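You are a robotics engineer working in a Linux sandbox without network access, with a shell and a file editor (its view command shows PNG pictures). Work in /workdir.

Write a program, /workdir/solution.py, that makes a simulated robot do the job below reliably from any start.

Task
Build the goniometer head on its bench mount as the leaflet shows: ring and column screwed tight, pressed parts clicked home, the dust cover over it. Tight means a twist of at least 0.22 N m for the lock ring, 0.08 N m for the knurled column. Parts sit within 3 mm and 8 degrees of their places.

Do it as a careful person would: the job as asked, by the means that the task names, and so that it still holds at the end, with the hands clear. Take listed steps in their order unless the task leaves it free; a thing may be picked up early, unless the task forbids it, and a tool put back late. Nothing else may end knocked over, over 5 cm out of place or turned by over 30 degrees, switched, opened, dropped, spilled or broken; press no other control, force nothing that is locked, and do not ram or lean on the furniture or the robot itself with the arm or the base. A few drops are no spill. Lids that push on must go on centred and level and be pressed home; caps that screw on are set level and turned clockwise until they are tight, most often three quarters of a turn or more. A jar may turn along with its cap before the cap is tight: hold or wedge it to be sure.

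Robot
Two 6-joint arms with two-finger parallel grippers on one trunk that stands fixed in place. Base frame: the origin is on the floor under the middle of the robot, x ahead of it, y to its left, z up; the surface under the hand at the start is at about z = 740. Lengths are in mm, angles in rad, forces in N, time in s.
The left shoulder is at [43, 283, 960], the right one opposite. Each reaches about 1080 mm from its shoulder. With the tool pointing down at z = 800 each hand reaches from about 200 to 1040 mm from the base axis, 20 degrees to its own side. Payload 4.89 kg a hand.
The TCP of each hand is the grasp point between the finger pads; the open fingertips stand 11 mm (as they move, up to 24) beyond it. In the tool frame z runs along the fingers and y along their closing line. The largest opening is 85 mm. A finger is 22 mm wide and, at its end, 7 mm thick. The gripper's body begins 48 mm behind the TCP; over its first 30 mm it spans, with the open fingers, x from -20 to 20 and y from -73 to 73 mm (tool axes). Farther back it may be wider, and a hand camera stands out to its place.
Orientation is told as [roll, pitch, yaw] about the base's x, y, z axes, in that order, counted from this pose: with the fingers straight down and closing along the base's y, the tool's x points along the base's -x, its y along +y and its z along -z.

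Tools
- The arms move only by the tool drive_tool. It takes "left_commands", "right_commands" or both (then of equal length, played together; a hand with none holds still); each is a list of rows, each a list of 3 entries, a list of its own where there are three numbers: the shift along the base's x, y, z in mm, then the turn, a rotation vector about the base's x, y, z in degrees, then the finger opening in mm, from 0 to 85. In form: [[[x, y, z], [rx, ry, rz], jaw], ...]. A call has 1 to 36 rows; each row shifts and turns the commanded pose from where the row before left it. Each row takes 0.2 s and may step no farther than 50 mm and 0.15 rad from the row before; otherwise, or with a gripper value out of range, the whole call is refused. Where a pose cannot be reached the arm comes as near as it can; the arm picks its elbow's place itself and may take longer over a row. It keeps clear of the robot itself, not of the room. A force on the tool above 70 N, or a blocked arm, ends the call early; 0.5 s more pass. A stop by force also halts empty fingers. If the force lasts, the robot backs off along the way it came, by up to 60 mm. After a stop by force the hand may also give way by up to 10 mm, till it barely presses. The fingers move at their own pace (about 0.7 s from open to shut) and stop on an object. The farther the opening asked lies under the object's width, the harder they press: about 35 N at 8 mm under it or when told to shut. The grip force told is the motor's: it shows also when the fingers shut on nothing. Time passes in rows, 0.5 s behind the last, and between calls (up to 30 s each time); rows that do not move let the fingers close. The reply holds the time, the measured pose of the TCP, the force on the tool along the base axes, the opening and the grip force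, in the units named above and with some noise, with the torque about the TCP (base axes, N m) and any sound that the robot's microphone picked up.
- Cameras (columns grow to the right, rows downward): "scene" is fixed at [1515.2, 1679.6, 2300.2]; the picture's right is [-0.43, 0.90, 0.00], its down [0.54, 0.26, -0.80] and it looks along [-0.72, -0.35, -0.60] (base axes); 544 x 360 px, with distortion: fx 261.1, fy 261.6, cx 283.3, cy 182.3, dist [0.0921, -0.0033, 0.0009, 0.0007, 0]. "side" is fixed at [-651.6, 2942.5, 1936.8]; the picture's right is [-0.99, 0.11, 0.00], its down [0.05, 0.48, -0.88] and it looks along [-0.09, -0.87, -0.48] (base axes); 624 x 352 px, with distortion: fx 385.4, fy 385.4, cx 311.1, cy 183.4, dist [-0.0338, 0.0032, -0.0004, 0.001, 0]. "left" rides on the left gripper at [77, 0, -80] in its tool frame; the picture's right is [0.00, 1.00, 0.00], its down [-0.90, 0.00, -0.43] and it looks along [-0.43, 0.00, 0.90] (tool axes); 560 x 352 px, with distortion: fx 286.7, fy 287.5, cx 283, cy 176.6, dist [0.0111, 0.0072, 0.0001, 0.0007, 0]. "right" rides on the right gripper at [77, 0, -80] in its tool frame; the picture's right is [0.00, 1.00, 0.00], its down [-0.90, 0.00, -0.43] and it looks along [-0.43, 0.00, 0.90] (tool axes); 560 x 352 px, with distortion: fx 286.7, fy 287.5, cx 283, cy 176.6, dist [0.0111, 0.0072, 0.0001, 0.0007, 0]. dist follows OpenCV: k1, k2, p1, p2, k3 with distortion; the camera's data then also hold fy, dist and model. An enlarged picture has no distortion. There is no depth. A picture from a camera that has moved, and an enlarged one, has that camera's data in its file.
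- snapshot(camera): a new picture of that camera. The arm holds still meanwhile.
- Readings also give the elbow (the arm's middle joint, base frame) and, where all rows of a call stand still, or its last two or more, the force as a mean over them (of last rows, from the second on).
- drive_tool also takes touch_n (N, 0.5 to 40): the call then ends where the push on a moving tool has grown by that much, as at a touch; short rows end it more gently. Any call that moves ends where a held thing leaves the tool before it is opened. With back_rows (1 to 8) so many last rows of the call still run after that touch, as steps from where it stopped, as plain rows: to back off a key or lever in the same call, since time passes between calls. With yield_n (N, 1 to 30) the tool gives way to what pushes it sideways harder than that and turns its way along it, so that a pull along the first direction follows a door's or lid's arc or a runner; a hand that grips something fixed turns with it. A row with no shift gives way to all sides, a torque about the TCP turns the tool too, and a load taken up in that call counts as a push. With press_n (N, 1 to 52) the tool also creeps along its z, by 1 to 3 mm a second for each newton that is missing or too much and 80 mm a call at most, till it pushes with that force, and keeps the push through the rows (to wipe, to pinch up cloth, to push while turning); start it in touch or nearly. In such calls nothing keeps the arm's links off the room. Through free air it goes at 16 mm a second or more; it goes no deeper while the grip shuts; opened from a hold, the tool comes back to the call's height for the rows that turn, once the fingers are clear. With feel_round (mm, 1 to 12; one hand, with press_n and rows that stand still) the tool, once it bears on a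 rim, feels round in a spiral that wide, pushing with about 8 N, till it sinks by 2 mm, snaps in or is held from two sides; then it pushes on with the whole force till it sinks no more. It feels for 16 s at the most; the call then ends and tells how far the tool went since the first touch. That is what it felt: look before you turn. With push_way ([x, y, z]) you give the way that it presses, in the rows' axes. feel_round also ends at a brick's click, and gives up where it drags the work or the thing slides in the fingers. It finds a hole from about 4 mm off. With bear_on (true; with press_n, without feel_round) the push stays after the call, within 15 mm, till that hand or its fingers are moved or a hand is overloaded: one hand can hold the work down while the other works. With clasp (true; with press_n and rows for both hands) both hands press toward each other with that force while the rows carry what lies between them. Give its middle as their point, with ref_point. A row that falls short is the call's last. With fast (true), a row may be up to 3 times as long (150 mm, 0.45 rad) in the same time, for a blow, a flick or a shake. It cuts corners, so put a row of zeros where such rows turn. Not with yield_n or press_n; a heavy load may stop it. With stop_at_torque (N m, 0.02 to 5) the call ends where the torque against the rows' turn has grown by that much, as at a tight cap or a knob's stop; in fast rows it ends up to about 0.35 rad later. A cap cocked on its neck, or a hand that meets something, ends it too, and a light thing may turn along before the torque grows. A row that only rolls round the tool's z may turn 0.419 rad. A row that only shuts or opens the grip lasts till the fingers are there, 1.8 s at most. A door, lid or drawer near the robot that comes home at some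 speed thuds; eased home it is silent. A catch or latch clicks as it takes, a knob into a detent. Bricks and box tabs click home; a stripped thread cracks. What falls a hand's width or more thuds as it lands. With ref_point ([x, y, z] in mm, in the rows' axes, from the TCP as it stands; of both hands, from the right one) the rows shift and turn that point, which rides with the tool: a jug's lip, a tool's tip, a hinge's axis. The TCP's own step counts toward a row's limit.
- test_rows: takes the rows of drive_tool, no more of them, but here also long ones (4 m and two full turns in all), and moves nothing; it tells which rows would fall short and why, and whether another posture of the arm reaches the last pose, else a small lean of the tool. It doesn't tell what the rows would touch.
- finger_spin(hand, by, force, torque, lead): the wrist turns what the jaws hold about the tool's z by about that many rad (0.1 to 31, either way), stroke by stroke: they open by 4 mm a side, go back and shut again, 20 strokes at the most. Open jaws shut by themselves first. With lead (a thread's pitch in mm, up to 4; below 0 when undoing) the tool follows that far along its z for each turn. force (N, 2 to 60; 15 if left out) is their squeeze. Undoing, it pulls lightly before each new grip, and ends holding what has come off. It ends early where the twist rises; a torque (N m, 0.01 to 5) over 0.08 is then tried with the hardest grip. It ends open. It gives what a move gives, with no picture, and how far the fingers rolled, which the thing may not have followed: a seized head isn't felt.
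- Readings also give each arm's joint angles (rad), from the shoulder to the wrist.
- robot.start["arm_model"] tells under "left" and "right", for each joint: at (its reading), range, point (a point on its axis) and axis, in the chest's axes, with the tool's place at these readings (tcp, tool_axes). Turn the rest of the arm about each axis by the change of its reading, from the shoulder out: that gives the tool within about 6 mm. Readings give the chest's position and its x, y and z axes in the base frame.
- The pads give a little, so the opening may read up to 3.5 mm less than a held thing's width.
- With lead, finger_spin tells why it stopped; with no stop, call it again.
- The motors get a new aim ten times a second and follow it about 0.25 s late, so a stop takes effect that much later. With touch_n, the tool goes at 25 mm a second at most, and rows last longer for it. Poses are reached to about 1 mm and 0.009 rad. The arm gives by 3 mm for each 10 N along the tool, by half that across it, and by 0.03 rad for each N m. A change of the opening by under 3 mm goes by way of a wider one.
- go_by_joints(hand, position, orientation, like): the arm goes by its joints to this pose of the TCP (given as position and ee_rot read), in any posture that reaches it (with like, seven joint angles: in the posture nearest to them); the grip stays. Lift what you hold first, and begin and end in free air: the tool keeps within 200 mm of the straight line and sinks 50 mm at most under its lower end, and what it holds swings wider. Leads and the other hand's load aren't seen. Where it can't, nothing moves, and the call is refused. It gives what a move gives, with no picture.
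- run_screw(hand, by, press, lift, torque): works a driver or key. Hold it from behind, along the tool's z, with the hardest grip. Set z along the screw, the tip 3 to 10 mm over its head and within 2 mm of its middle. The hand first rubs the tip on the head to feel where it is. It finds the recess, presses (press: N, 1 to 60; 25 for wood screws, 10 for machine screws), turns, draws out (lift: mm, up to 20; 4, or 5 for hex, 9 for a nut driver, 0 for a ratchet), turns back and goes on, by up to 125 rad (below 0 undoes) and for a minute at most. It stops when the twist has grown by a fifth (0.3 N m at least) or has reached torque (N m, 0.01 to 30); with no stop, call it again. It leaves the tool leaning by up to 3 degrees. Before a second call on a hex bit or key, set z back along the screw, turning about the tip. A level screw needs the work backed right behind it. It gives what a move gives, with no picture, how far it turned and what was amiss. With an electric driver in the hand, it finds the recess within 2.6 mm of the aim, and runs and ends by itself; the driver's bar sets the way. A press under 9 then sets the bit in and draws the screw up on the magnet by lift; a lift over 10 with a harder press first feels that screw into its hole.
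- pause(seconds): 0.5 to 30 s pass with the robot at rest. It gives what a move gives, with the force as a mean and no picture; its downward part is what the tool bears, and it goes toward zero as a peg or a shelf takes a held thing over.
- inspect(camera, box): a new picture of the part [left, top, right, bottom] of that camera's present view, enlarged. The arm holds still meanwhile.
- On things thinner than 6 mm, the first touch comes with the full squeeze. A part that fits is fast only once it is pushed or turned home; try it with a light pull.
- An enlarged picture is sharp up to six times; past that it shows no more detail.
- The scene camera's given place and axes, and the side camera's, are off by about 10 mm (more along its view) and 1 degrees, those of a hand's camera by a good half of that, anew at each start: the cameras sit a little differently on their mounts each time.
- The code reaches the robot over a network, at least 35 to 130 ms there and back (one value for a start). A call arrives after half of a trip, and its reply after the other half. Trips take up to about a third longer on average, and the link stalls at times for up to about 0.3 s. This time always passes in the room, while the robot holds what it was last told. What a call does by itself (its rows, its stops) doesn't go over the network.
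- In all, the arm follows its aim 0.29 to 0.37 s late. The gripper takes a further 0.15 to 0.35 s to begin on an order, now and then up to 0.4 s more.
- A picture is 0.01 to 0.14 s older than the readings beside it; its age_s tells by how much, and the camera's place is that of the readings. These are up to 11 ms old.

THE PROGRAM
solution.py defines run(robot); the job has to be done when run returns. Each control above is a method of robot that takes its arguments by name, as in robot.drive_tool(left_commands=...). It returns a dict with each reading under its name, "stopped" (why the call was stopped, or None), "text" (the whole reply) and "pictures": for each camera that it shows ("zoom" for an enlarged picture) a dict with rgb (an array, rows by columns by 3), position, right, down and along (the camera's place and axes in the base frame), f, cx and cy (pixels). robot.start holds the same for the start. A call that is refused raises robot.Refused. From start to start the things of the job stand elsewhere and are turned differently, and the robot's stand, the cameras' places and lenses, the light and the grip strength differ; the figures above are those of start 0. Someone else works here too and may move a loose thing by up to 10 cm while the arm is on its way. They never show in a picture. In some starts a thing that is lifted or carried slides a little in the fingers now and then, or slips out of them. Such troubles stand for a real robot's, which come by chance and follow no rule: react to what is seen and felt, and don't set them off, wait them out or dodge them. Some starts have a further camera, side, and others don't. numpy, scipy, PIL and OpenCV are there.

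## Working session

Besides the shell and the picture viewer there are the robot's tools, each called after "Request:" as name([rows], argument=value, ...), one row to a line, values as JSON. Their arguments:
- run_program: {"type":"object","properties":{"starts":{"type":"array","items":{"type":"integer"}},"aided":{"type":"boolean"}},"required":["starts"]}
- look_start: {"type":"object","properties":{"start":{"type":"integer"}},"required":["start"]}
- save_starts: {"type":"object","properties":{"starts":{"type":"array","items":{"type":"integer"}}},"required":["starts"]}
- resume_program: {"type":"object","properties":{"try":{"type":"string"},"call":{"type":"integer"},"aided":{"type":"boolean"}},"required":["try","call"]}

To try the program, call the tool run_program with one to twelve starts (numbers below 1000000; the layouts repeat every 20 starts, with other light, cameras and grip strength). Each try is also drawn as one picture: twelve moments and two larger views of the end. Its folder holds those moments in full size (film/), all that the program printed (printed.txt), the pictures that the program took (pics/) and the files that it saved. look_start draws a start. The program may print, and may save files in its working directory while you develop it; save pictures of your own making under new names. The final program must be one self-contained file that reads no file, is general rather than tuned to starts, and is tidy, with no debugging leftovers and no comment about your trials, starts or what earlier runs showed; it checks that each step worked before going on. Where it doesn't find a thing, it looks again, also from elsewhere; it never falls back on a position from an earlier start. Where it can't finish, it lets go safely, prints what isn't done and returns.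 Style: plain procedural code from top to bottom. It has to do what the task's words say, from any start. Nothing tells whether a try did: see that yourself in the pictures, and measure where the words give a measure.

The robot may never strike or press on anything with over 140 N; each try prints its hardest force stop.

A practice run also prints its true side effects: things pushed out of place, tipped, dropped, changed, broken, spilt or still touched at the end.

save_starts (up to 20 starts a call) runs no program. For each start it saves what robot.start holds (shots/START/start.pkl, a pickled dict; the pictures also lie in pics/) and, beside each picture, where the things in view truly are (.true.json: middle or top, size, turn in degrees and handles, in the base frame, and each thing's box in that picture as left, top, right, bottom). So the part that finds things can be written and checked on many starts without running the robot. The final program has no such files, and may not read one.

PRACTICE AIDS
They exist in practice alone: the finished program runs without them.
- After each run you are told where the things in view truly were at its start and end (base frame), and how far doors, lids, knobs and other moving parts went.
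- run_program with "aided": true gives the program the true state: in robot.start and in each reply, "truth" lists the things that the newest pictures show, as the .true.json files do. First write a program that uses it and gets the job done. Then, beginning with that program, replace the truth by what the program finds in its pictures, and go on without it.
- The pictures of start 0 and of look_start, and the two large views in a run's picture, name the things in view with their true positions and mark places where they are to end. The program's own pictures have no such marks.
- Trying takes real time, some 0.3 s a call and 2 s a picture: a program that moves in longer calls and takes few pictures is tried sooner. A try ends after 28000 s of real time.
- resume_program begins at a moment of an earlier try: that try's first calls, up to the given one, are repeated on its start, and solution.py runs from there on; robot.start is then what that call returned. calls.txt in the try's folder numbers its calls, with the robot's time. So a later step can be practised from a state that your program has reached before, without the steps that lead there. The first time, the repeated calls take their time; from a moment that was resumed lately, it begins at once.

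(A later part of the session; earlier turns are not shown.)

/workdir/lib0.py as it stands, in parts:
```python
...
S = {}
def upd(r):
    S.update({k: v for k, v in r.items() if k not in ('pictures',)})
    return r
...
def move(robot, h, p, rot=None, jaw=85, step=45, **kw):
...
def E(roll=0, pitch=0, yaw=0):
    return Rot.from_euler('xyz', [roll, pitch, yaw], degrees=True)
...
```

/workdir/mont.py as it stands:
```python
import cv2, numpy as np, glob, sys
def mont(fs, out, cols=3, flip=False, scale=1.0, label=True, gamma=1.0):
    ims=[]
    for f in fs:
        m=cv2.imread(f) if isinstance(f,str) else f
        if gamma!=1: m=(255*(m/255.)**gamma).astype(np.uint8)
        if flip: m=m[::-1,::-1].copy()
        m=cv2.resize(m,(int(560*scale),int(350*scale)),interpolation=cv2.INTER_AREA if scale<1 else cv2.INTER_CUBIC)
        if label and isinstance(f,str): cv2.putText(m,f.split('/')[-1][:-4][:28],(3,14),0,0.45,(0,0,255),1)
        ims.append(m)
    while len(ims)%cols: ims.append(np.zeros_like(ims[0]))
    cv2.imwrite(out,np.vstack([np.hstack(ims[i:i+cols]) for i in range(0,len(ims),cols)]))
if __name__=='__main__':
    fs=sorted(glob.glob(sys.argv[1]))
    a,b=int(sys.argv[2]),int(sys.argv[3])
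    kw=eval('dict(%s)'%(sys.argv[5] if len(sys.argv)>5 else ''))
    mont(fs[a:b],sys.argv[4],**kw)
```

View /workdir/v/a.png

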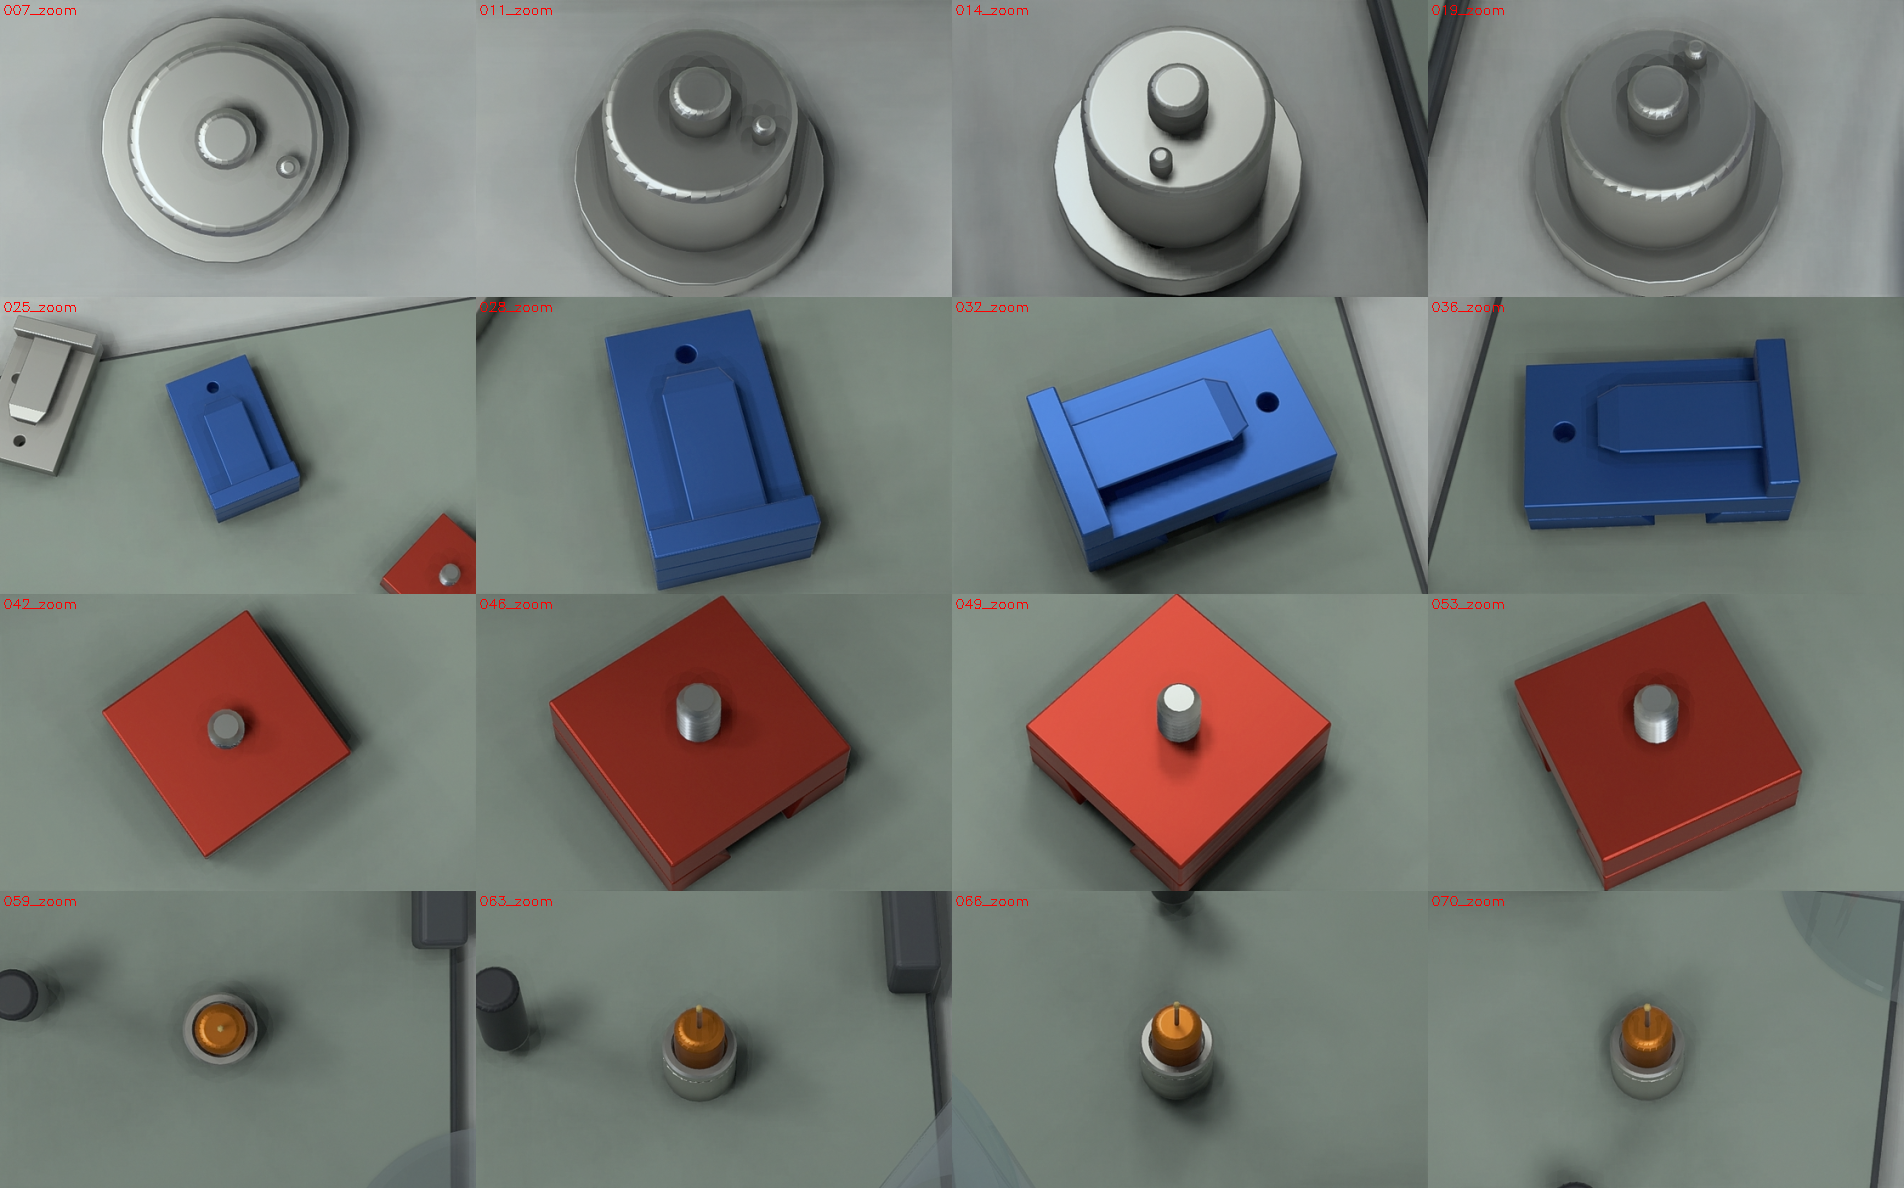

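View /workdir/v/b.png

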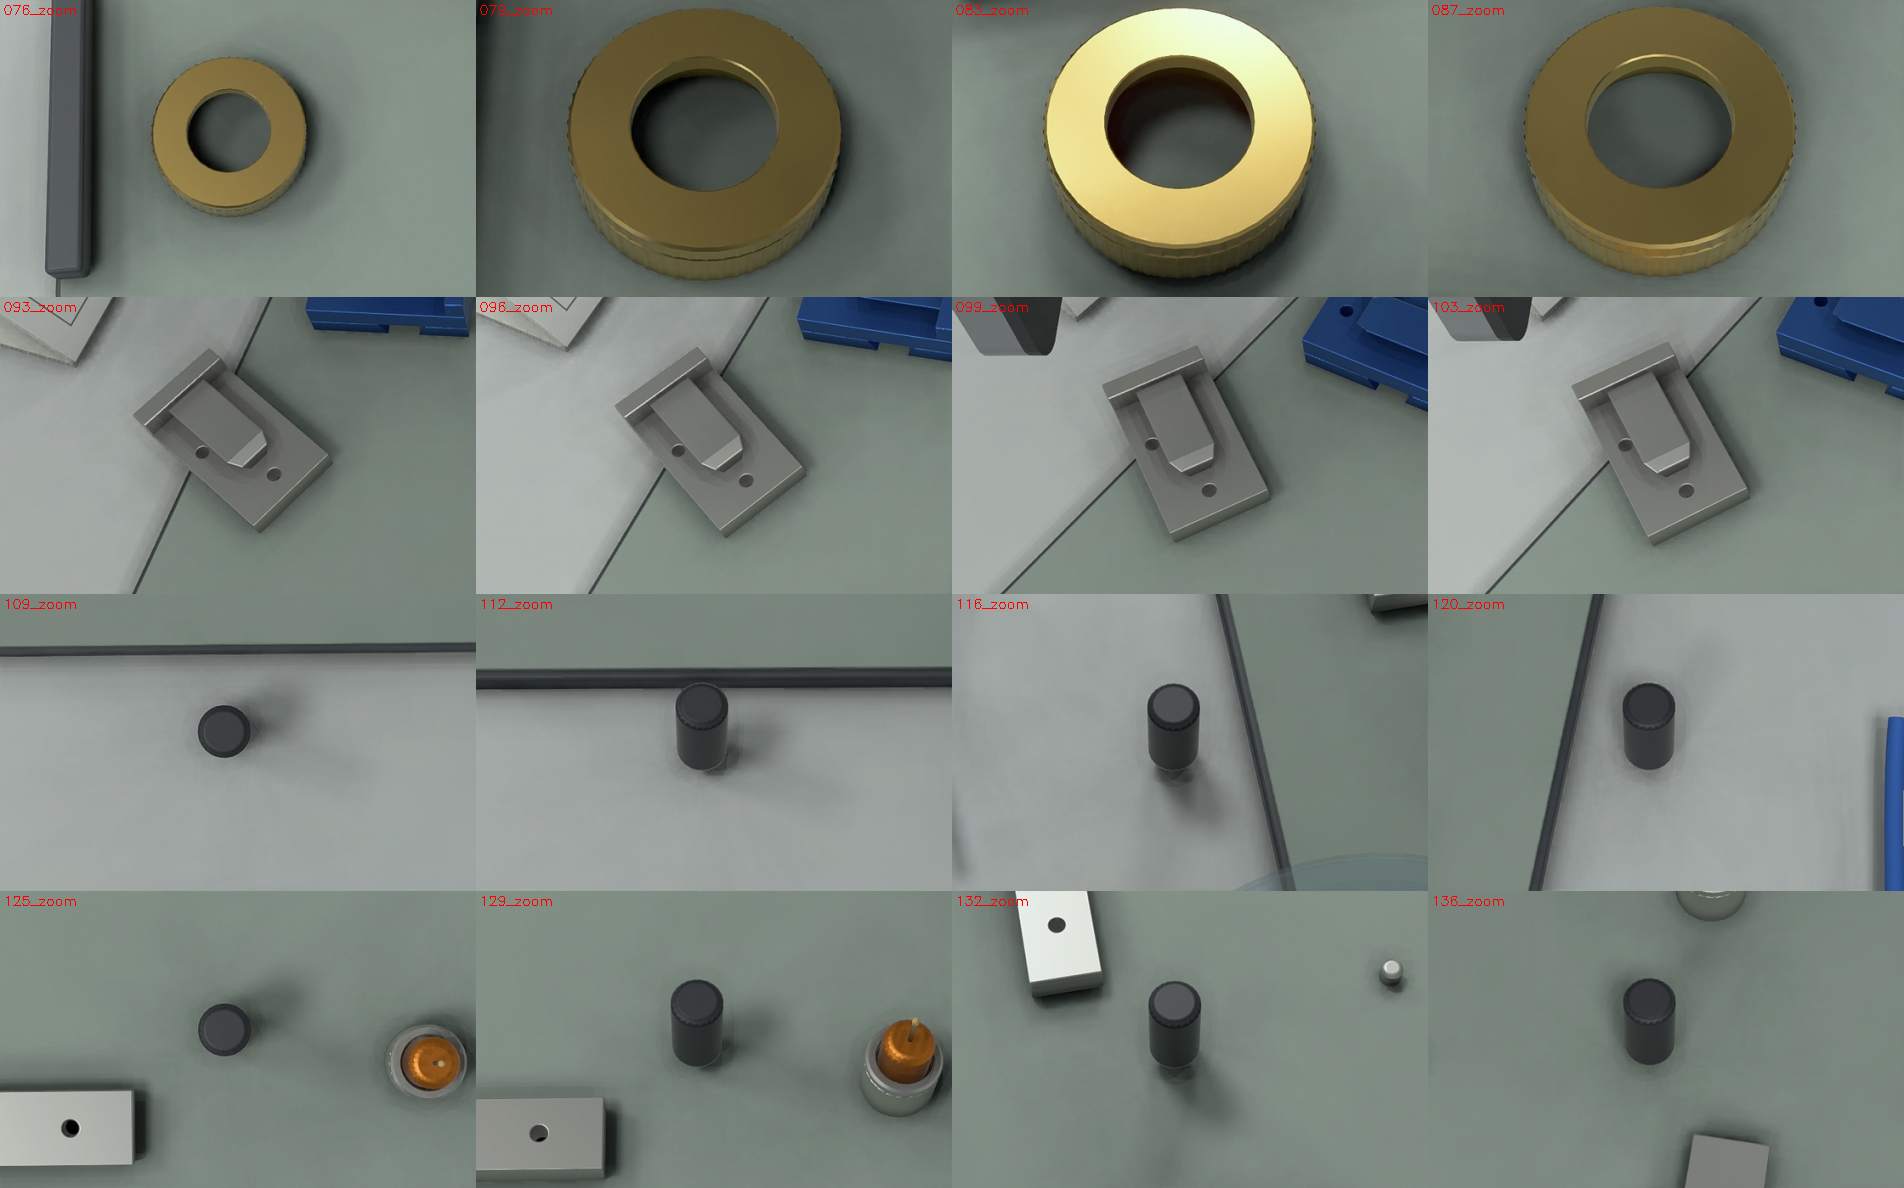

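View /workdir/v/c.png

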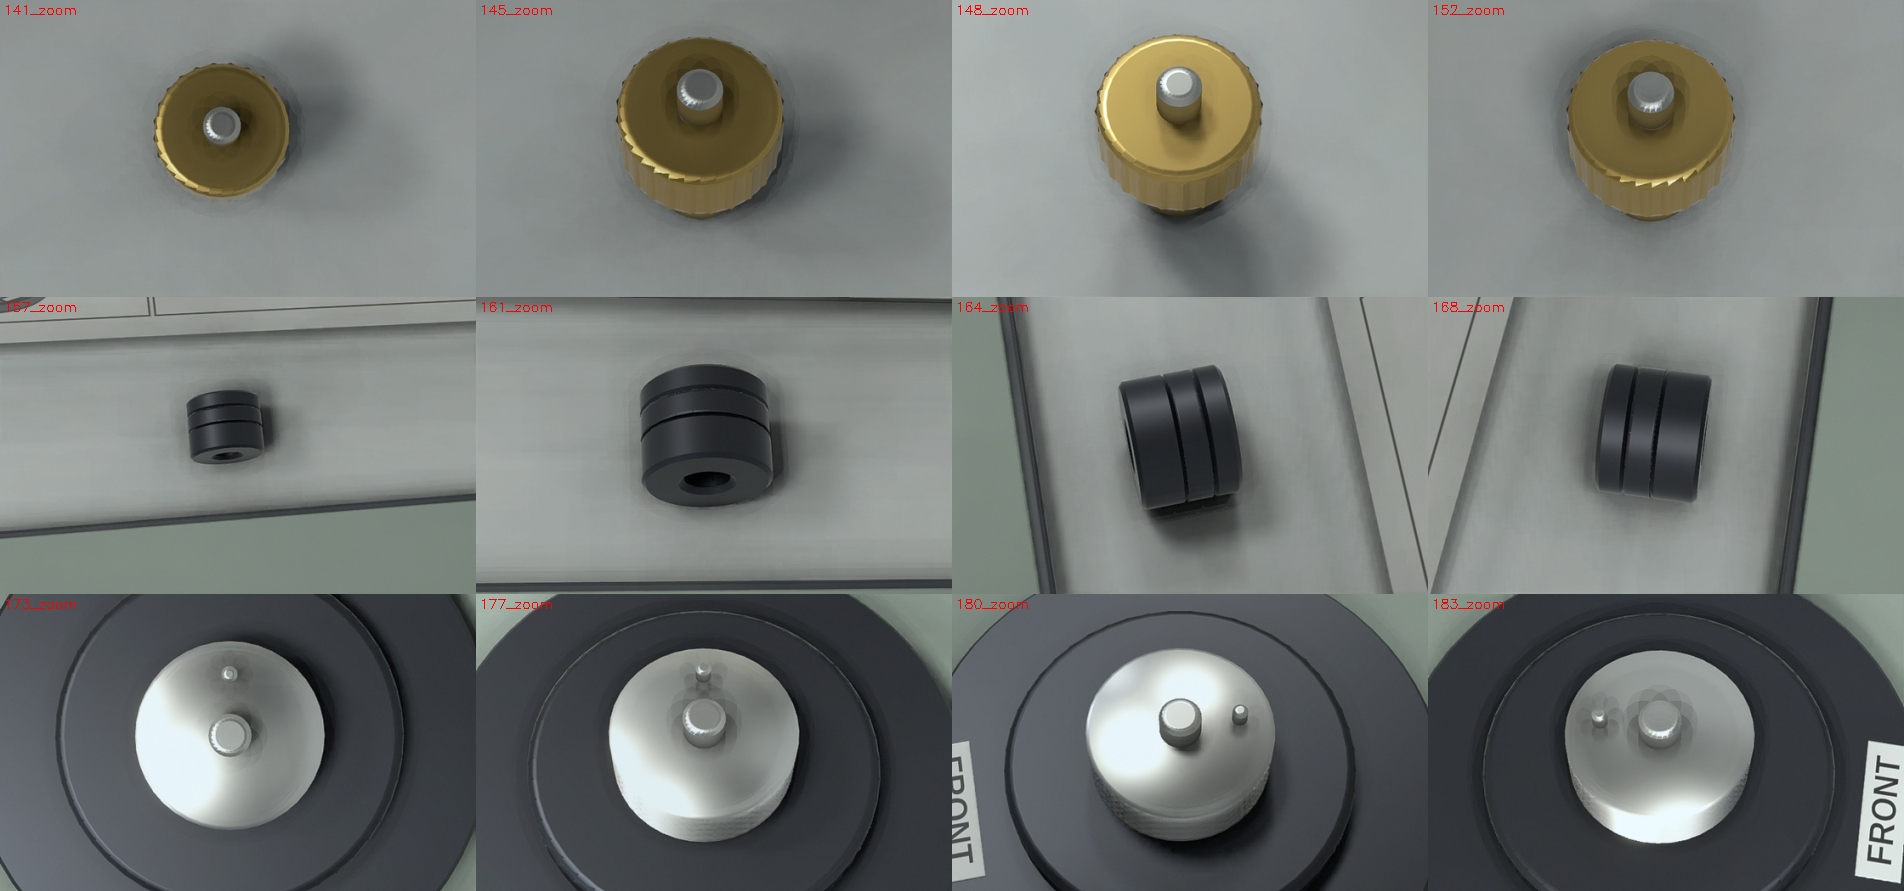

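```bash
cd /workdir; cat lib0.py > solution.py; cat >> solution.py <<'EOF'
def show(tag,h='right'):
    print(tag, S['clock'], S[h+'_position'], S[h+'_ee_rot'], S[h+'_contact_force'], S[h+'_opening'], S['stopped'])
def run(robot):
    upd(robot.start)
    h='right'
    def d(rows,**kw): return upd(robot.drive_tool(right_commands=rows,**kw))
    Z=[0,0,0]
    move(robot,h,[520,-100,900]); show('moved')
    for i in range(4): upd(robot.pause(seconds=0.5)); show('pause')
    for i in range(4): d([[Z,Z,85]]); show('zero')
    for i in range(5): d([[[0.2,0,0],Z,85]]); show('+0.2x')
    for i in range(5): d([[[-0.2,0,0],Z,85]]); show('-0.2x')
    for i in range(4): d([[[0,0.5,0],Z,85]]); show('+0.5y')
    for i in range(4): d([[[0,-0.5,0],Z,85]]); show('-0.5y')
    for i in range(3): d([[[0,0,-5],Z,85]]); show('-5z')
    for i in range(3): d([[[0,0,5],Z,85]]); show('+5z')
    for i in range(3): d([[Z,[0.2,0,0],85]]); show('+0.2rx')
    for i in range(3): d([[Z,[-0.2,0,0],85]]); show('-0.2rx')
    for i in range(3):
        d([[[30,0,0],Z,85]]); show('+30x'); upd(robot.pause(seconds=0.5)); show('pause')
        d([[[-30,0,0],Z,85]]); show('-30x'); upd(robot.pause(seconds=0.5)); show('pause')
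    # fingertips on the table
    move(robot,h,[450,-100,800])
    for jaw in (85,60,50,40,30,20,12,0):
        move(robot,h,[450,-100,775],jaw=jaw); d([[Z,Z,jaw]]*4)
        r=d([[[0,0,-1],Z,jaw]]*30,touch_n=3); show('touch %d'%jaw)
        upd(robot.pause(seconds=0.5)); show('   pause')
    print(r['text'])
    move(robot,h,[500,-150,1000],E(0,0,0),jaw=85)
    move(robot,'left',[500,230,1030],E(0,0,-90))
    rot=E(0,0,-90)*E(0,-64.5,0)
    move(robot,'left',[500,170,1010],rot); show('left','left')
    print(S['left_joint angles'])
    robot.pause(seconds=0.5)
    robot.snapshot(camera='left')
    move(robot,h,[500,-150,1000],E(0,0,90),jaw=85); robot.pause(seconds=0.5)
    robot.snapshot(camera='left')
    move(robot,h,[500,-150,1000],E(0,0,90),jaw=30); robot.pause(seconds=1)
    robot.snapshot(camera='left')
    robot.snapshot(camera='right')
    robot.snapshot(camera='side')
EOF
```

```text
(no output)
```

Request:
run_program(starts=[11])

```text
start 11: the program ran to its end; ended at 128 s after 97 calls; force stops 0; side effects: none; picture: runs/005_start11/film.png
truly, at the start (base frame, mm): head base middle [817.0, -41.0, 763.0], turned -97.0 degrees; lower slide middle [574.0, -85.0, 757.0], turned 136.0 degrees; upper slide middle [766.0, 119.0, 758.0], turned 116.0 degrees; orange sample pin middle [620.0, -280.0, 771.0], turned -90.0 degrees; dust cover middle [705.0, -236.0, 828.0], turned 51.0 degrees; lock ring middle [728.0, 218.0, 756.0], turned -91.0 degrees; rail plate middle [815.0, 259.0, 755.0], turned 91.0 degrees; stop pin middle [782.0, -1.0, 763.0], turned 69.0 degrees; stop pin middle [511.0, -169.0, 755.0], turned -22.0 degrees; knurled column middle [598.0, -365.0, 755.0], turned -43.0 degrees; pin cup middle [522.0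, 56.0, 747.0], turned -92.0 degrees; bench mount middle [670.0, -30.0, 767.0], turned -90.0 degrees; goniometer head board middle [690.0, -30.0, 752.0], turned -90.0 degrees; goniometer head leaflet middle [962.0, -77.0, 873.0], turned -90.0 degrees
truly, at the end (base frame, mm): head base middle [817.0, -41.0, 763.0], turned -97.0 degrees; lower slide middle [574.0, -85.0, 757.0], turned 136.0 degrees; upper slide middle [766.0, 119.0, 758.0], turned 116.0 degrees; orange sample pin middle [620.0, -280.0, 771.0], turned -90.0 degrees; dust cover middle [705.0, -236.0, 828.0], turned 51.0 degrees; lock ring middle [728.0, 218.0, 756.0], turned -91.0 degrees; rail plate middle [815.0, 259.0, 755.0], turned 91.0 degrees; stop pin middle [782.0, -1.0, 763.0], turned 69.0 degrees; stop pin middle [511.0, -169.0, 755.0], turned -22.0 degrees; knurled column middle [598.0, -365.0, 755.0], turned -43.0 degrees; pin cup middle [522.0, 56.0, 747.0], turned -92.0 degrees; bench mount middle [670.0, -30.0, 767.0], turned -90.0 degrees; goniometer head board middle [690.0, -30.0, 752.0], turned -90.0 degrees
 changed by as much as was asked; the commanded pose now lies on the row's line, as far along as the tool got
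   pause 82.1 [451.1, -99.6, 762.4] [0.0, 0.0, 0.0] [-0.1, -0.2, 0.0] 40.6 None
touch 30 88.5 [448.4, -98.7, 763.5] [0.0, 0.0, 0.0] [-0.5, -0.8, 0.8] 30.6 stopped in row 14 (right hand): the force on the tool changed by as much as was asked; the commanded pose now lies on the row's line, as far along as the tool got
   pause 89.5 [448.5, -98.8, 763.5] [0.0, 0.0, 0.0] [-0.5, -0.3, -0.4] 30.6 None
touch 20 95.7 [449.4, -101.4, 764.1] [0.0, 0.0, 0.0] [-0.3, 0.0, 0.5] 20.7 stopped in row 13 (right hand): the force on the tool changed by as much as was asked; the commanded pose now lies on the row's line, as far along as the tool got
   pause 96.8 [449.4, -101.4, 764.1] [0.0, 0.0, 0.0] [0.0, 0.2, 0.0] 20.7 None
touch 12 103.2 [449.9, -99.2, 764.5] [0.0, 0.0, 0.0] [-0.7, 0.3, 0.3] 12.4 stopped in row 14 (right hand): the force on the tool changed by as much as was asked; the commanded pose now lies on the row's line, as far along as the tool got
   pause 104.2 [450.3, -99.8, 764.2] [0.0, 0.0, 0.0] [-1.3, -0.9, 0.1] 12.4 None
touch 0 110.7 [450.4, -99.1, 763.9] [0.0, 0.0, 0.0] [0.2, -1.1, 0.7] 0.0 stopped in row 14 (right hand): the force on the tool changed by as much as was asked; the commanded pose now lies on the row's line, as far along as the tool got
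   pause 111.8 [450.5, -99.1, 763.9] [0.0, 0.0, 0.0] [1.3, -0.2, 0.3] 0.0 None
clock: 110.7
left_position: [522.8, 202.4, 1038.9]
left_ee_rot: [0.0, 0.0, 0.0]
left_contact_force: [0.4, 0.5, -0.5]
left_moment: [-0.01, -0.01, 0.0]
left_opening: 85.1
left_grip_force: 0.1
left_joint angles: [0.175, 0.037, 0.0, 1.803, 1.838, 1.571, 0.175]
left_elbow: [72.7, 409.7, 1385.0]
right_position: [450.4, -99.1, 763.9]
right_ee_rot: [0.0, 0.0, 0.0]
right_contact_force: [0.2, -1.1, 0.7]
right_moment: [-0.03, 0.01, -0.01]
right_opening: 0.0
right_grip_force: 23.5
right_joint angles: [0.419, 0.452, 0.0, 2.15, 2.602, 1.571, 0.419]
right_elbow: [228.3, -339.9, 1342.5]
right joints allow a turn about the tool's z of: [2.618, -3.491]
chest position: [-0.1, 0.1, 959.9]
chest axes: [[1.0, 0.0, 0.0], [0.0, 1.0, 0.0], [0.0, 0.0, 1.0]]
stopped in row 14 (right hand): the force on the tool changed by as much as was asked; the commanded pose now lies on the row's line, as far along as the tool got
left 119.2 [498.6, 170.2, 1009.8] [0.003, -1.128, -1.571] [-0.3, 0.5, 0.0] 85.1 None
[-0.239, 0.021, 0.0, 2.168, 1.731, 0.499, -2.082]
```

```bash
cd /workdir; cat runs/005*/printed.txt | head -90; ls runs/005*/pics
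```

```text
moved 1.7 [516.6, -100.3, 899.5] [-0.003, 0.0, 0.0] [-0.5, -0.1, 0.0] 85.0 None
pause 2.8 [517.1, -100.2, 900.0] [0.0, 0.0, 0.0] [0.0, 0.0, -0.5] 85.0 None
pause 3.9 [517.1, -100.2, 900.0] [0.0, 0.0, 0.0] [-0.1, -0.6, 0.5] 85.0 None
pause 5.0 [517.1, -100.2, 900.0] [0.0, 0.0, 0.0] [0.3, -1.0, -0.9] 85.0 None
pause 6.0 [517.1, -100.2, 900.0] [0.0, 0.0, 0.0] [0.3, -0.5, -0.8] 85.0 None
zero 6.9 [517.1, -100.2, 900.0] [0.0, 0.0, 0.0] [-0.6, 0.4, -0.4] 85.0 None
zero 7.8 [517.1, -100.2, 900.0] [0.0, 0.0, 0.0] [0.3, 0.9, 1.1] 85.0 None
zero 8.7 [517.1, -100.2, 900.0] [0.0, 0.0, 0.0] [-0.4, 0.9, -0.4] 85.0 None
zero 9.6 [517.1, -100.2, 900.0] [0.0, 0.0, 0.0] [0.3, 0.8, -1.2] 85.0 None
+0.2x 10.5 [518.0, -99.5, 900.3] [0.0, 0.0, 0.0] [0.9, 0.3, -0.3] 85.0 None
+0.2x 11.4 [519.3, -100.1, 900.1] [0.0, 0.0, 0.0] [-0.4, 0.2, 0.4] 85.0 None
+0.2x 12.3 [519.3, -100.1, 900.1] [0.0, 0.0, 0.0] [0.7, 0.2, 0.6] 85.0 None
+0.2x 13.1 [520.5, -99.9, 900.0] [0.0, 0.0, 0.0] [-0.1, -0.9, -0.2] 85.0 None
+0.2x 14.0 [520.4, -99.9, 900.0] [0.0, 0.0, 0.0] [1.3, 0.7, -0.6] 85.0 None
-0.2x 14.9 [520.8, -100.9, 901.0] [0.0, 0.0, 0.0] [-0.5, 0.1, 1.3] 85.0 None
-0.2x 15.8 [520.5, -99.8, 900.4] [0.0, 0.0, 0.0] [-0.3, 0.6, -0.7] 85.0 None
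-0.2x 16.7 [519.5, -100.3, 900.2] [0.0, 0.0, 0.0] [0.1, 0.0, -0.1] 85.0 None
-0.2x 17.6 [519.5, -100.3, 900.2] [0.0, 0.0, 0.0] [0.3, -0.2, -0.1] 85.0 None
-0.2x 18.5 [520.5, -100.1, 900.3] [0.0, 0.0, 0.0] [0.8, 0.8, 0.0] 85.0 None
+0.5y 19.4 [520.2, -99.2, 900.5] [0.0, 0.0, 0.0] [-1.0, 0.0, -0.2] 85.0 None
+0.5y 20.2 [520.2, -99.2, 900.5] [0.0, 0.0, 0.0] [-0.1, -0.4, -0.3] 85.0 None
+0.5y 21.1 [520.2, -99.2, 900.5] [0.0, 0.0, 0.0] [0.1, -0.1, 0.4] 85.0 None
+0.5y 22.0 [520.2, -99.2, 900.5] [0.0, 0.0, 0.0] [0.3, 0.8, -0.4] 85.0 None
-0.5y 22.9 [520.3, -99.2, 900.5] [0.0, 0.0, 0.0] [-0.1, -0.1, 0.4] 85.0 None
-0.5y 23.8 [520.2, -98.9, 899.5] [0.0, 0.0, 0.0] [-0.2, -0.4, -0.3] 85.0 None
-0.5y 24.7 [520.6, -100.0, 900.5] [0.0, 0.0, 0.0] [-0.8, -0.2, -0.3] 85.0 None
-0.5y 25.6 [520.6, -100.0, 900.6] [0.0, 0.0, 0.0] [-0.4, -0.1, 0.1] 85.0 None
-5z 26.5 [520.4, -99.1, 895.2] [0.0, 0.0, 0.0] [0.7, -0.3, 0.3] 85.0 None
-5z 27.4 [520.5, -100.0, 889.7] [0.0, 0.0, 0.0] [-0.1, 0.1, 0.2] 85.0 None
-5z 28.3 [519.7, -100.4, 884.6] [0.0, 0.0, 0.0] [1.1, -0.6, -0.5] 85.0 None
+5z 29.2 [520.1, -101.2, 889.8] [0.0, 0.0, 0.0] [-1.5, 0.0, 0.5] 85.0 None
+5z 30.1 [520.1, -101.0, 894.1] [0.0, 0.0, 0.0] [0.1, -0.5, 0.2] 85.0 None
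+5z 31.0 [520.2, -101.0, 899.7] [0.0, 0.0, 0.0] [0.0, -0.1, 0.0] 85.0 None
+0.2rx 31.9 [520.1, -101.0, 899.5] [0.0, 0.0, 0.0] [-0.4, 0.7, 0.7] 85.0 None
+0.2rx 32.8 [519.9, -100.5, 899.3] [0.009, 0.003, 0.0] [-0.2, 0.9, 0.4] 85.0 None
+0.2rx 33.7 [520.8, -100.0, 899.5] [0.009, 0.003, 0.0] [0.0, 0.7, -0.2] 85.0 None
-0.2rx 34.5 [520.5, -99.9, 900.4] [0.009, 0.003, 0.0] [-0.8, -0.4, -0.5] 85.0 None
-0.2rx 35.4 [520.5, -99.9, 900.6] [0.0, 0.0, 0.0] [0.2, -0.7, 0.4] 85.0 None
-0.2rx 36.3 [520.5, -99.8, 900.5] [0.0, 0.0, 0.0] [0.4, 1.0, -1.0] 85.0 None
+30x 37.2 [550.7, -99.9, 901.1] [0.0, 0.002, 0.0] [0.7, 0.7, 0.1] 85.0 None
pause 38.3 [550.5, -99.9, 901.2] [0.0, 0.0, 0.0] [-1.3, -0.1, 0.0] 85.0 None
-30x 39.2 [520.3, -98.8, 901.5] [0.0, -0.002, 0.0] [-0.1, 0.0, -0.2] 85.0 None
pause 40.3 [520.2, -98.7, 901.5] [0.0, 0.0, 0.0] [-0.6, 0.5, -0.6] 85.0 None
+30x 41.2 [549.2, -99.4, 901.6] [0.0, 0.002, 0.0] [0.2, 0.0, 0.5] 85.0 None
pause 42.2 [549.4, -99.6, 901.5] [0.0, 0.0, 0.0] [-0.8, -0.4, -0.3] 85.0 None
-30x 43.1 [520.9, -100.5, 901.9] [0.0, -0.002, 0.0] [-0.1, 0.4, -0.6] 85.0 None
pause 44.2 [520.8, -100.4, 901.7] [0.0, 0.0, 0.0] [-0.1, 0.0, 0.1] 85.0 None
+30x 45.1 [549.7, -101.9, 902.2] [0.0, 0.002, 0.0] [0.1, 0.0, 0.3] 85.0 None
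pause 46.2 [549.6, -101.9, 902.1] [0.0, 0.0, 0.0] [-0.3, -0.3, 0.1] 85.0 None
-30x 47.1 [521.2, -101.6, 904.1] [0.0, -0.002, 0.0] [-0.1, 1.4, 0.1] 85.0 None
pause 48.2 [521.2, -101.5, 904.1] [0.0, 0.0, 0.0] [0.1, -0.7, 0.0] 85.0 None
touch 85 56.9 [451.8, -100.5, 750.8] [0.0, 0.0, 0.0] [0.4, -0.6, 0.1] 85.0 stopped in row 23 (right hand): the force on the tool changed by as much as was asked; the commanded pose now lies on the row's line, as far along as the tool got
   pause 58.0 [451.8, -100.5, 750.8] [0.0, 0.0, 0.0] [0.3, 0.1, 0.0] 85.0 None
touch 60 65.1 [449.6, -100.6, 758.8] [0.0, 0.0, 0.0] [0.6, -0.3, 1.6] 60.3 stopped in row 18 (right hand): the force on the tool changed by as much as was asked; the commanded pose now lies on the row's line, as far along as the tool got
   pause 66.2 [448.7, -100.0, 758.8] [0.0, 0.0, 0.0] [-0.3, -0.1, 0.1] 60.3 None
touch 50 73.3 [450.6, -100.8, 760.7] [0.0, 0.0, 0.0] [0.2, 0.3, 0.4] 50.2 stopped in row 18 (right hand): the force on the tool changed by as much as was asked; the commanded pose now lies on the row's line, as far along as the tool got
   pause 74.3 [450.7, -100.9, 760.7] [0.0, 0.0, 0.0] [0.5, -1.5, 0.5] 50.2 None
touch 40 81.1 [450.2, -100.2, 762.3] [0.0, 0.0, 0.0] [-0.9, -0.7, 1.1] 40.6 stopped in row 16 (right hand): the force on the tool changed by as much as was asked; the commanded pose now lies on the row's line, as far along as the tool got
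   pause 82.1 [451.1, -99.6, 762.4] [0.0, 0.0, 0.0] [-0.1, -0.2, 0.0] 40.6 None
touch 30 88.5 [448.4, -98.7, 763.5] [0.0, 0.0, 0.0] [-0.5, -0.8, 0.8] 30.6 stopped in row 14 (right hand): the force on the tool changed by as much as was asked; the commanded pose now lies on the row's line, as far along as the tool got
   pause 89.5 [448.5, -98.8, 763.5] [0.0, 0.0, 0.0] [-0.5, -0.3, -0.4] 30.6 None
touch 20 95.7 [449.4, -101.4, 764.1] [0.0, 0.0, 0.0] [-0.3, 0.0, 0.5] 20.7 stopped in row 13 (right hand): the force on the tool changed by as much as was asked; the commanded pose now lies on the row's line, as far along as the tool got
   pause 96.8 [449.4, -101.4, 764.1] [0.0, 0.0, 0.0] [0.0, 0.2, 0.0] 20.7 None
touch 12 103.2 [449.9, -99.2, 764.5] [0.0, 0.0, 0.0] [-0.7, 0.3, 0.3] 12.4 stopped in row 14 (right hand): the force on the tool changed by as much as was asked; the commanded pose now lies on the row's line, as far along as the tool got
   pause 104.2 [450.3, -99.8, 764.2] [0.0, 0.0, 0.0] [-1.3, -0.9, 0.1] 12.4 None
touch 0 110.7 [450.4, -99.1, 763.9] [0.0, 0.0, 0.0] [0.2, -1.1, 0.7] 0.0 stopped in row 14 (right hand): the force on the tool changed by as much as was asked; the commanded pose now lies on the row's line, as far along as the tool got
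   pause 111.8 [450.5, -99.1, 763.9] [0.0, 0.0, 0.0] [1.3, -0.2, 0.3] 0.0 None
clock: 110.7
left_position: [522.8, 202.4, 1038.9]
left_ee_rot: [0.0, 0.0, 0.0]
left_contact_force: [0.4, 0.5, -0.5]
left_moment: [-0.01, -0.01, 0.0]
left_opening: 85.1
left_grip_force: 0.1
left_joint angles: [0.175, 0.037, 0.0, 1.803, 1.838, 1.571, 0.175]
left_elbow: [72.7, 409.7, 1385.0]
right_position: [450.4, -99.1, 763.9]
right_ee_rot: [0.0, 0.0, 0.0]
right_contact_force: [0.2, -1.1, 0.7]
right_moment: [-0.03, 0.01, -0.01]
right_opening: 0.0
right_grip_force: 23.5
right_joint angles: [0.419, 0.452, 0.0, 2.15, 2.602, 1.571, 0.419]
right_elbow: [228.3, -339.9, 1342.5]
right joints allow a turn about the tool's z of: [2.618, -3.491]
chest position: [-0.1, 0.1, 959.9]
chest axes: [[1.0, 0.0, 0.0], [0.0, 1.0, 0.0], [0.0, 0.0, 1.0]]
stopped in row 14 (right hand): the force on the tool changed by as much as was asked; the commanded pose now lies on the row's line, as far along as the tool got
left 119.2 [498.6, 170.2, 1009.8] [0.003, -1.128, -1.571] [-0.3, 0.5, 0.0] 85.1 None
[-0.239, 0.021, 0.0, 2.168, 1.731, 0.499, -2.082]
000_left.json
000_left.png
000_right.json
000_right.png
000_scene.json
000_scene.png
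000_side.json
000_side.png
107_left.json
107_left.png
111_left.json
111_left.png
114_left.json
114_left.png
115_right.json
115_right.png
116_side.json
116_side.png
```

```bash
cd /workdir; python3 mont.py 'runs/005*/pics/1*t.png' 0 4 v/a.png 'cols=2,scale=1.4,gamma=0.6'
cat lib0.py > solution.py; cat >> solution.py <<'EOF'
def run(robot):
    upd(robot.start)
    h='right'
    def d(rows,**kw): return upd(robot.drive_tool(right_commands=rows,**kw))
    Z=[0,0,0]
    rng=np.random.default_rng(0)
    move(robot,h,[600,-100,960]); upd(robot.pause(seconds=0.5))
    log=[]
    def rec(tag,v): log.append((tag,list(v),S['right_position'],S['right_ee_rot'],S['right_joint angles'],S['clock'],time.time()))
    rec('0',Z)
    mode=int(robot.start['left_position'][0])
    if mode==522:
        for i in range(30):
            v=[0,0,0.01*(-1)**i]; d([[v,Z,85]]); rec('A',v)
        for i in range(30):
            v=rng.normal(size=3); v=list(v/np.linalg.norm(v)); d([[v,Z,85]]); rec('B',v)
    elif mode==648:
        for i in range(20):
            v=rng.normal(size=3); v=v/np.linalg.norm(v); d([[list(v/5),Z,85]]*5); rec('C',v)
        for i in range(30):
            v=rng.normal(size=3); v=v/np.linalg.norm(v)*4; d([[list(v),Z,85],[Z,Z,85],[Z,Z,85]]); rec('D',v)
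    else:
        for i in range(20):
            v=rng.normal(size=3); v=v/np.linalg.norm(v); d([[list(v),Z,85]],touch_n=10); rec('E',v)
        for i in range(20):
            v=rng.normal(size=3); v=v/np.linalg.norm(v); d([[list(v),Z,85]],yield_n=10); rec('F',v)
    pickle.dump(log,open('log.pkl','wb'))
EOF
```

```text
(no output)
```

Request:
run_program(starts=[11,0,1])

```text
start 11: the program ran to its end; ended at 56 s after 62 calls; force stops 0; side effects: none; picture: runs/006_start11/film.png
truly, at the start (base frame, mm): head base middle [817.0, -41.0, 763.0], turned -97.0 degrees; lower slide middle [574.0, -85.0, 757.0], turned 136.0 degrees; upper slide middle [766.0, 119.0, 758.0], turned 116.0 degrees; orange sample pin middle [620.0, -280.0, 771.0], turned -90.0 degrees; dust cover middle [705.0, -236.0, 828.0], turned 51.0 degrees; lock ring middle [728.0, 218.0, 756.0], turned -91.0 degrees; rail plate middle [815.0, 259.0, 755.0], turned 91.0 degrees; stop pin middle [782.0, -1.0, 763.0], turned 69.0 degrees; stop pin middle [511.0, -169.0, 755.0], turned -22.0 degrees; knurled column middle [598.0, -365.0, 755.0], turned -43.0 degrees; pin cup middle [522.0, 56.0, 747.0], turned -92.0 degrees; bench mount middle [670.0, -30.0, 767.0], turned -90.0 degrees; goniometer head board middle [690.0, -30.0, 752.0], turned -90.0 degrees; goniometer head leaflet middle [962.0, -77.0, 873.0], turned -90.0 degrees
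truly, at the end (base frame, mm): head base middle [817.0, -41.0, 763.0], turned -97.0 degrees; lower slide middle [574.0, -85.0, 757.0], turned 136.0 degrees; upper slide middle [766.0, 119.0, 758.0], turned 116.0 degrees; orange sample pin middle [620.0, -280.0, 771.0], turned -90.0 degrees; dust cover middle [705.0, -236.0, 828.0], turned 51.0 degrees; lock ring middle [728.0, 218.0, 756.0], turned -91.0 degrees; rail plate middle [815.0, 259.0, 755.0], turned 91.0 degrees; stop pin middle [782.0, -1.0, 763.0], turned 69.0 degrees; stop pin middle [511.0, -169.0, 755.0], turned -22.0 degrees; knurled column middle [598.0, -365.0, 755.0], turned -43.0 degrees; pin cup middle [522.0, 56.0, 747.0], turned -92.0 degrees; bench mount middle [670.0, -30.0, 767.0], turned -90.0 degrees; goniometer head board middle [690.0, -30.0, 752.0], turned -90.0 degrees; goniometer head leaflet middle [962.0, -77.0, 873.0], turned -90.0 degrees

start 0: the program ran to its end; ended at 77 s after 52 calls; force stops 0; side effects: none; picture: runs/006_start0/film.png
truly, at the start (base frame, mm): head base middle [526.0, 31.0, 755.0], turned 156.0 degrees; lower slide middle [779.0, 134.0, 757.0], turned 102.0 degrees; upper slide middle [718.0, 73.0, 758.0], turned 125.0 degrees; orange sample pin middle [620.0, -280.0, 771.0], turned -90.0 degrees; dust cover middle [550.0, -354.0, 824.0], turned 177.0 degrees; lock ring middle [681.0, 221.0, 756.0], turned -49.0 degrees; rail plate middle [806.0, 199.0, 755.0], turned -25.0 degrees; stop pin middle [541.0, -237.0, 755.0], turned -103.0 degrees; stop pin middle [628.0, -232.0, 763.0], turned 50.0 degrees; knurled column middle [861.0, -354.0, 755.0], turned 112.0 degrees; pin cup middle [840.0, -2.0, 749.0], turned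 -88.0 degrees; bench mount middle [670.0, -30.0, 767.0], turned -90.0 degrees; goniometer head board middle [690.0, -30.0, 752.0], turned -90.0 degrees
truly, at the end (base frame, mm): head base middle [526.0, 31.0, 755.0], turned 156.0 degrees; lower slide middle [779.0, 134.0, 757.0], turned 102.0 degrees; upper slide middle [718.0, 73.0, 758.0], turned 125.0 degrees; orange sample pin middle [620.0, -280.0, 771.0], turned -90.0 degrees; dust cover middle [550.0, -354.0, 824.0], turned 177.0 degrees; lock ring middle [681.0, 221.0, 756.0], turned -49.0 degrees; rail plate middle [806.0, 199.0, 755.0], turned -25.0 degrees; stop pin middle [541.0, -237.0, 755.0], turned -103.0 degrees; stop pin middle [628.0, -232.0, 763.0], turned 50.0 degrees; pin cup middle [840.0, -2.0, 749.0], turned -88.0 degrees; bench mount middle [670.0, -30.0, 767.0], turned -90.0 degrees; goniometer head board middle [690.0, -30.0, 752.0], turned -90.0 degrees; goniometer head leaflet middle [960.0, -29.0, 873.0], turned -92.0 degrees

start 1: the program ran to its end; ended at 40 s after 42 calls; force stops 0; side effects: none; picture: runs/006_start1/film.png
truly, at the start (base frame, mm): head base middle [598.0, 173.0, 763.0], turned 119.0 degrees; lower slide middle [519.0, 268.0, 757.0], turned 47.0 degrees; orange sample pin middle [520.0, -230.0, 771.0], turned -90.0 degrees; dust cover middle [708.0, -294.0, 825.0], turned -167.0 degrees; lock ring middle [596.0, 255.0, 756.0], turned -168.0 degrees; rail plate middle [681.0, -96.0, 755.0], turned 81.0 degrees; stop pin middle [538.0, 208.0, 763.0], turned -128.0 degrees; stop pin middle [649.0, 18.0, 763.0], turned 152.0 degrees; pin cup middle [485.0, 1.0, 755.0], turned -75.0 degrees; bench mount middle [570.0,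 20.0, 767.0], turned -90.0 degrees; goniometer head board middle [590.0, 20.0, 752.0], turned -90.0 degrees; goniometer head leaflet middle [862.0, 14.0, 873.0], turned -89.0 degrees
truly, at the end (base frame, mm): head base middle [598.0, 173.0, 763.0], turned 119.0 degrees; lower slide middle [519.0, 268.0, 757.0], turned 47.0 degrees; orange sample pin middle [520.0, -230.0, 771.0], turned -90.0 degrees; dust cover middle [708.0, -294.0, 825.0], turned -167.0 degrees; lock ring middle [596.0, 255.0, 756.0], turned -168.0 degrees; rail plate middle [681.0, -96.0, 755.0], turned 81.0 degrees; stop pin middle [538.0, 208.0, 763.0], turned -128.0 degrees; stop pin middle [649.0, 18.0, 763.0], turned 152.0 degrees; pin cup middle [485.0, 1.0, 755.0], turned -75.0 degrees; bench mount middle [570.0, 20.0, 767.0], turned -90.0 degrees; goniometer head board middle [590.0, 20.0, 752.0], turned -90.0 degrees; goniometer head leaflet middle [862.0, 14.0, 873.0], turned -89.0 degrees
```

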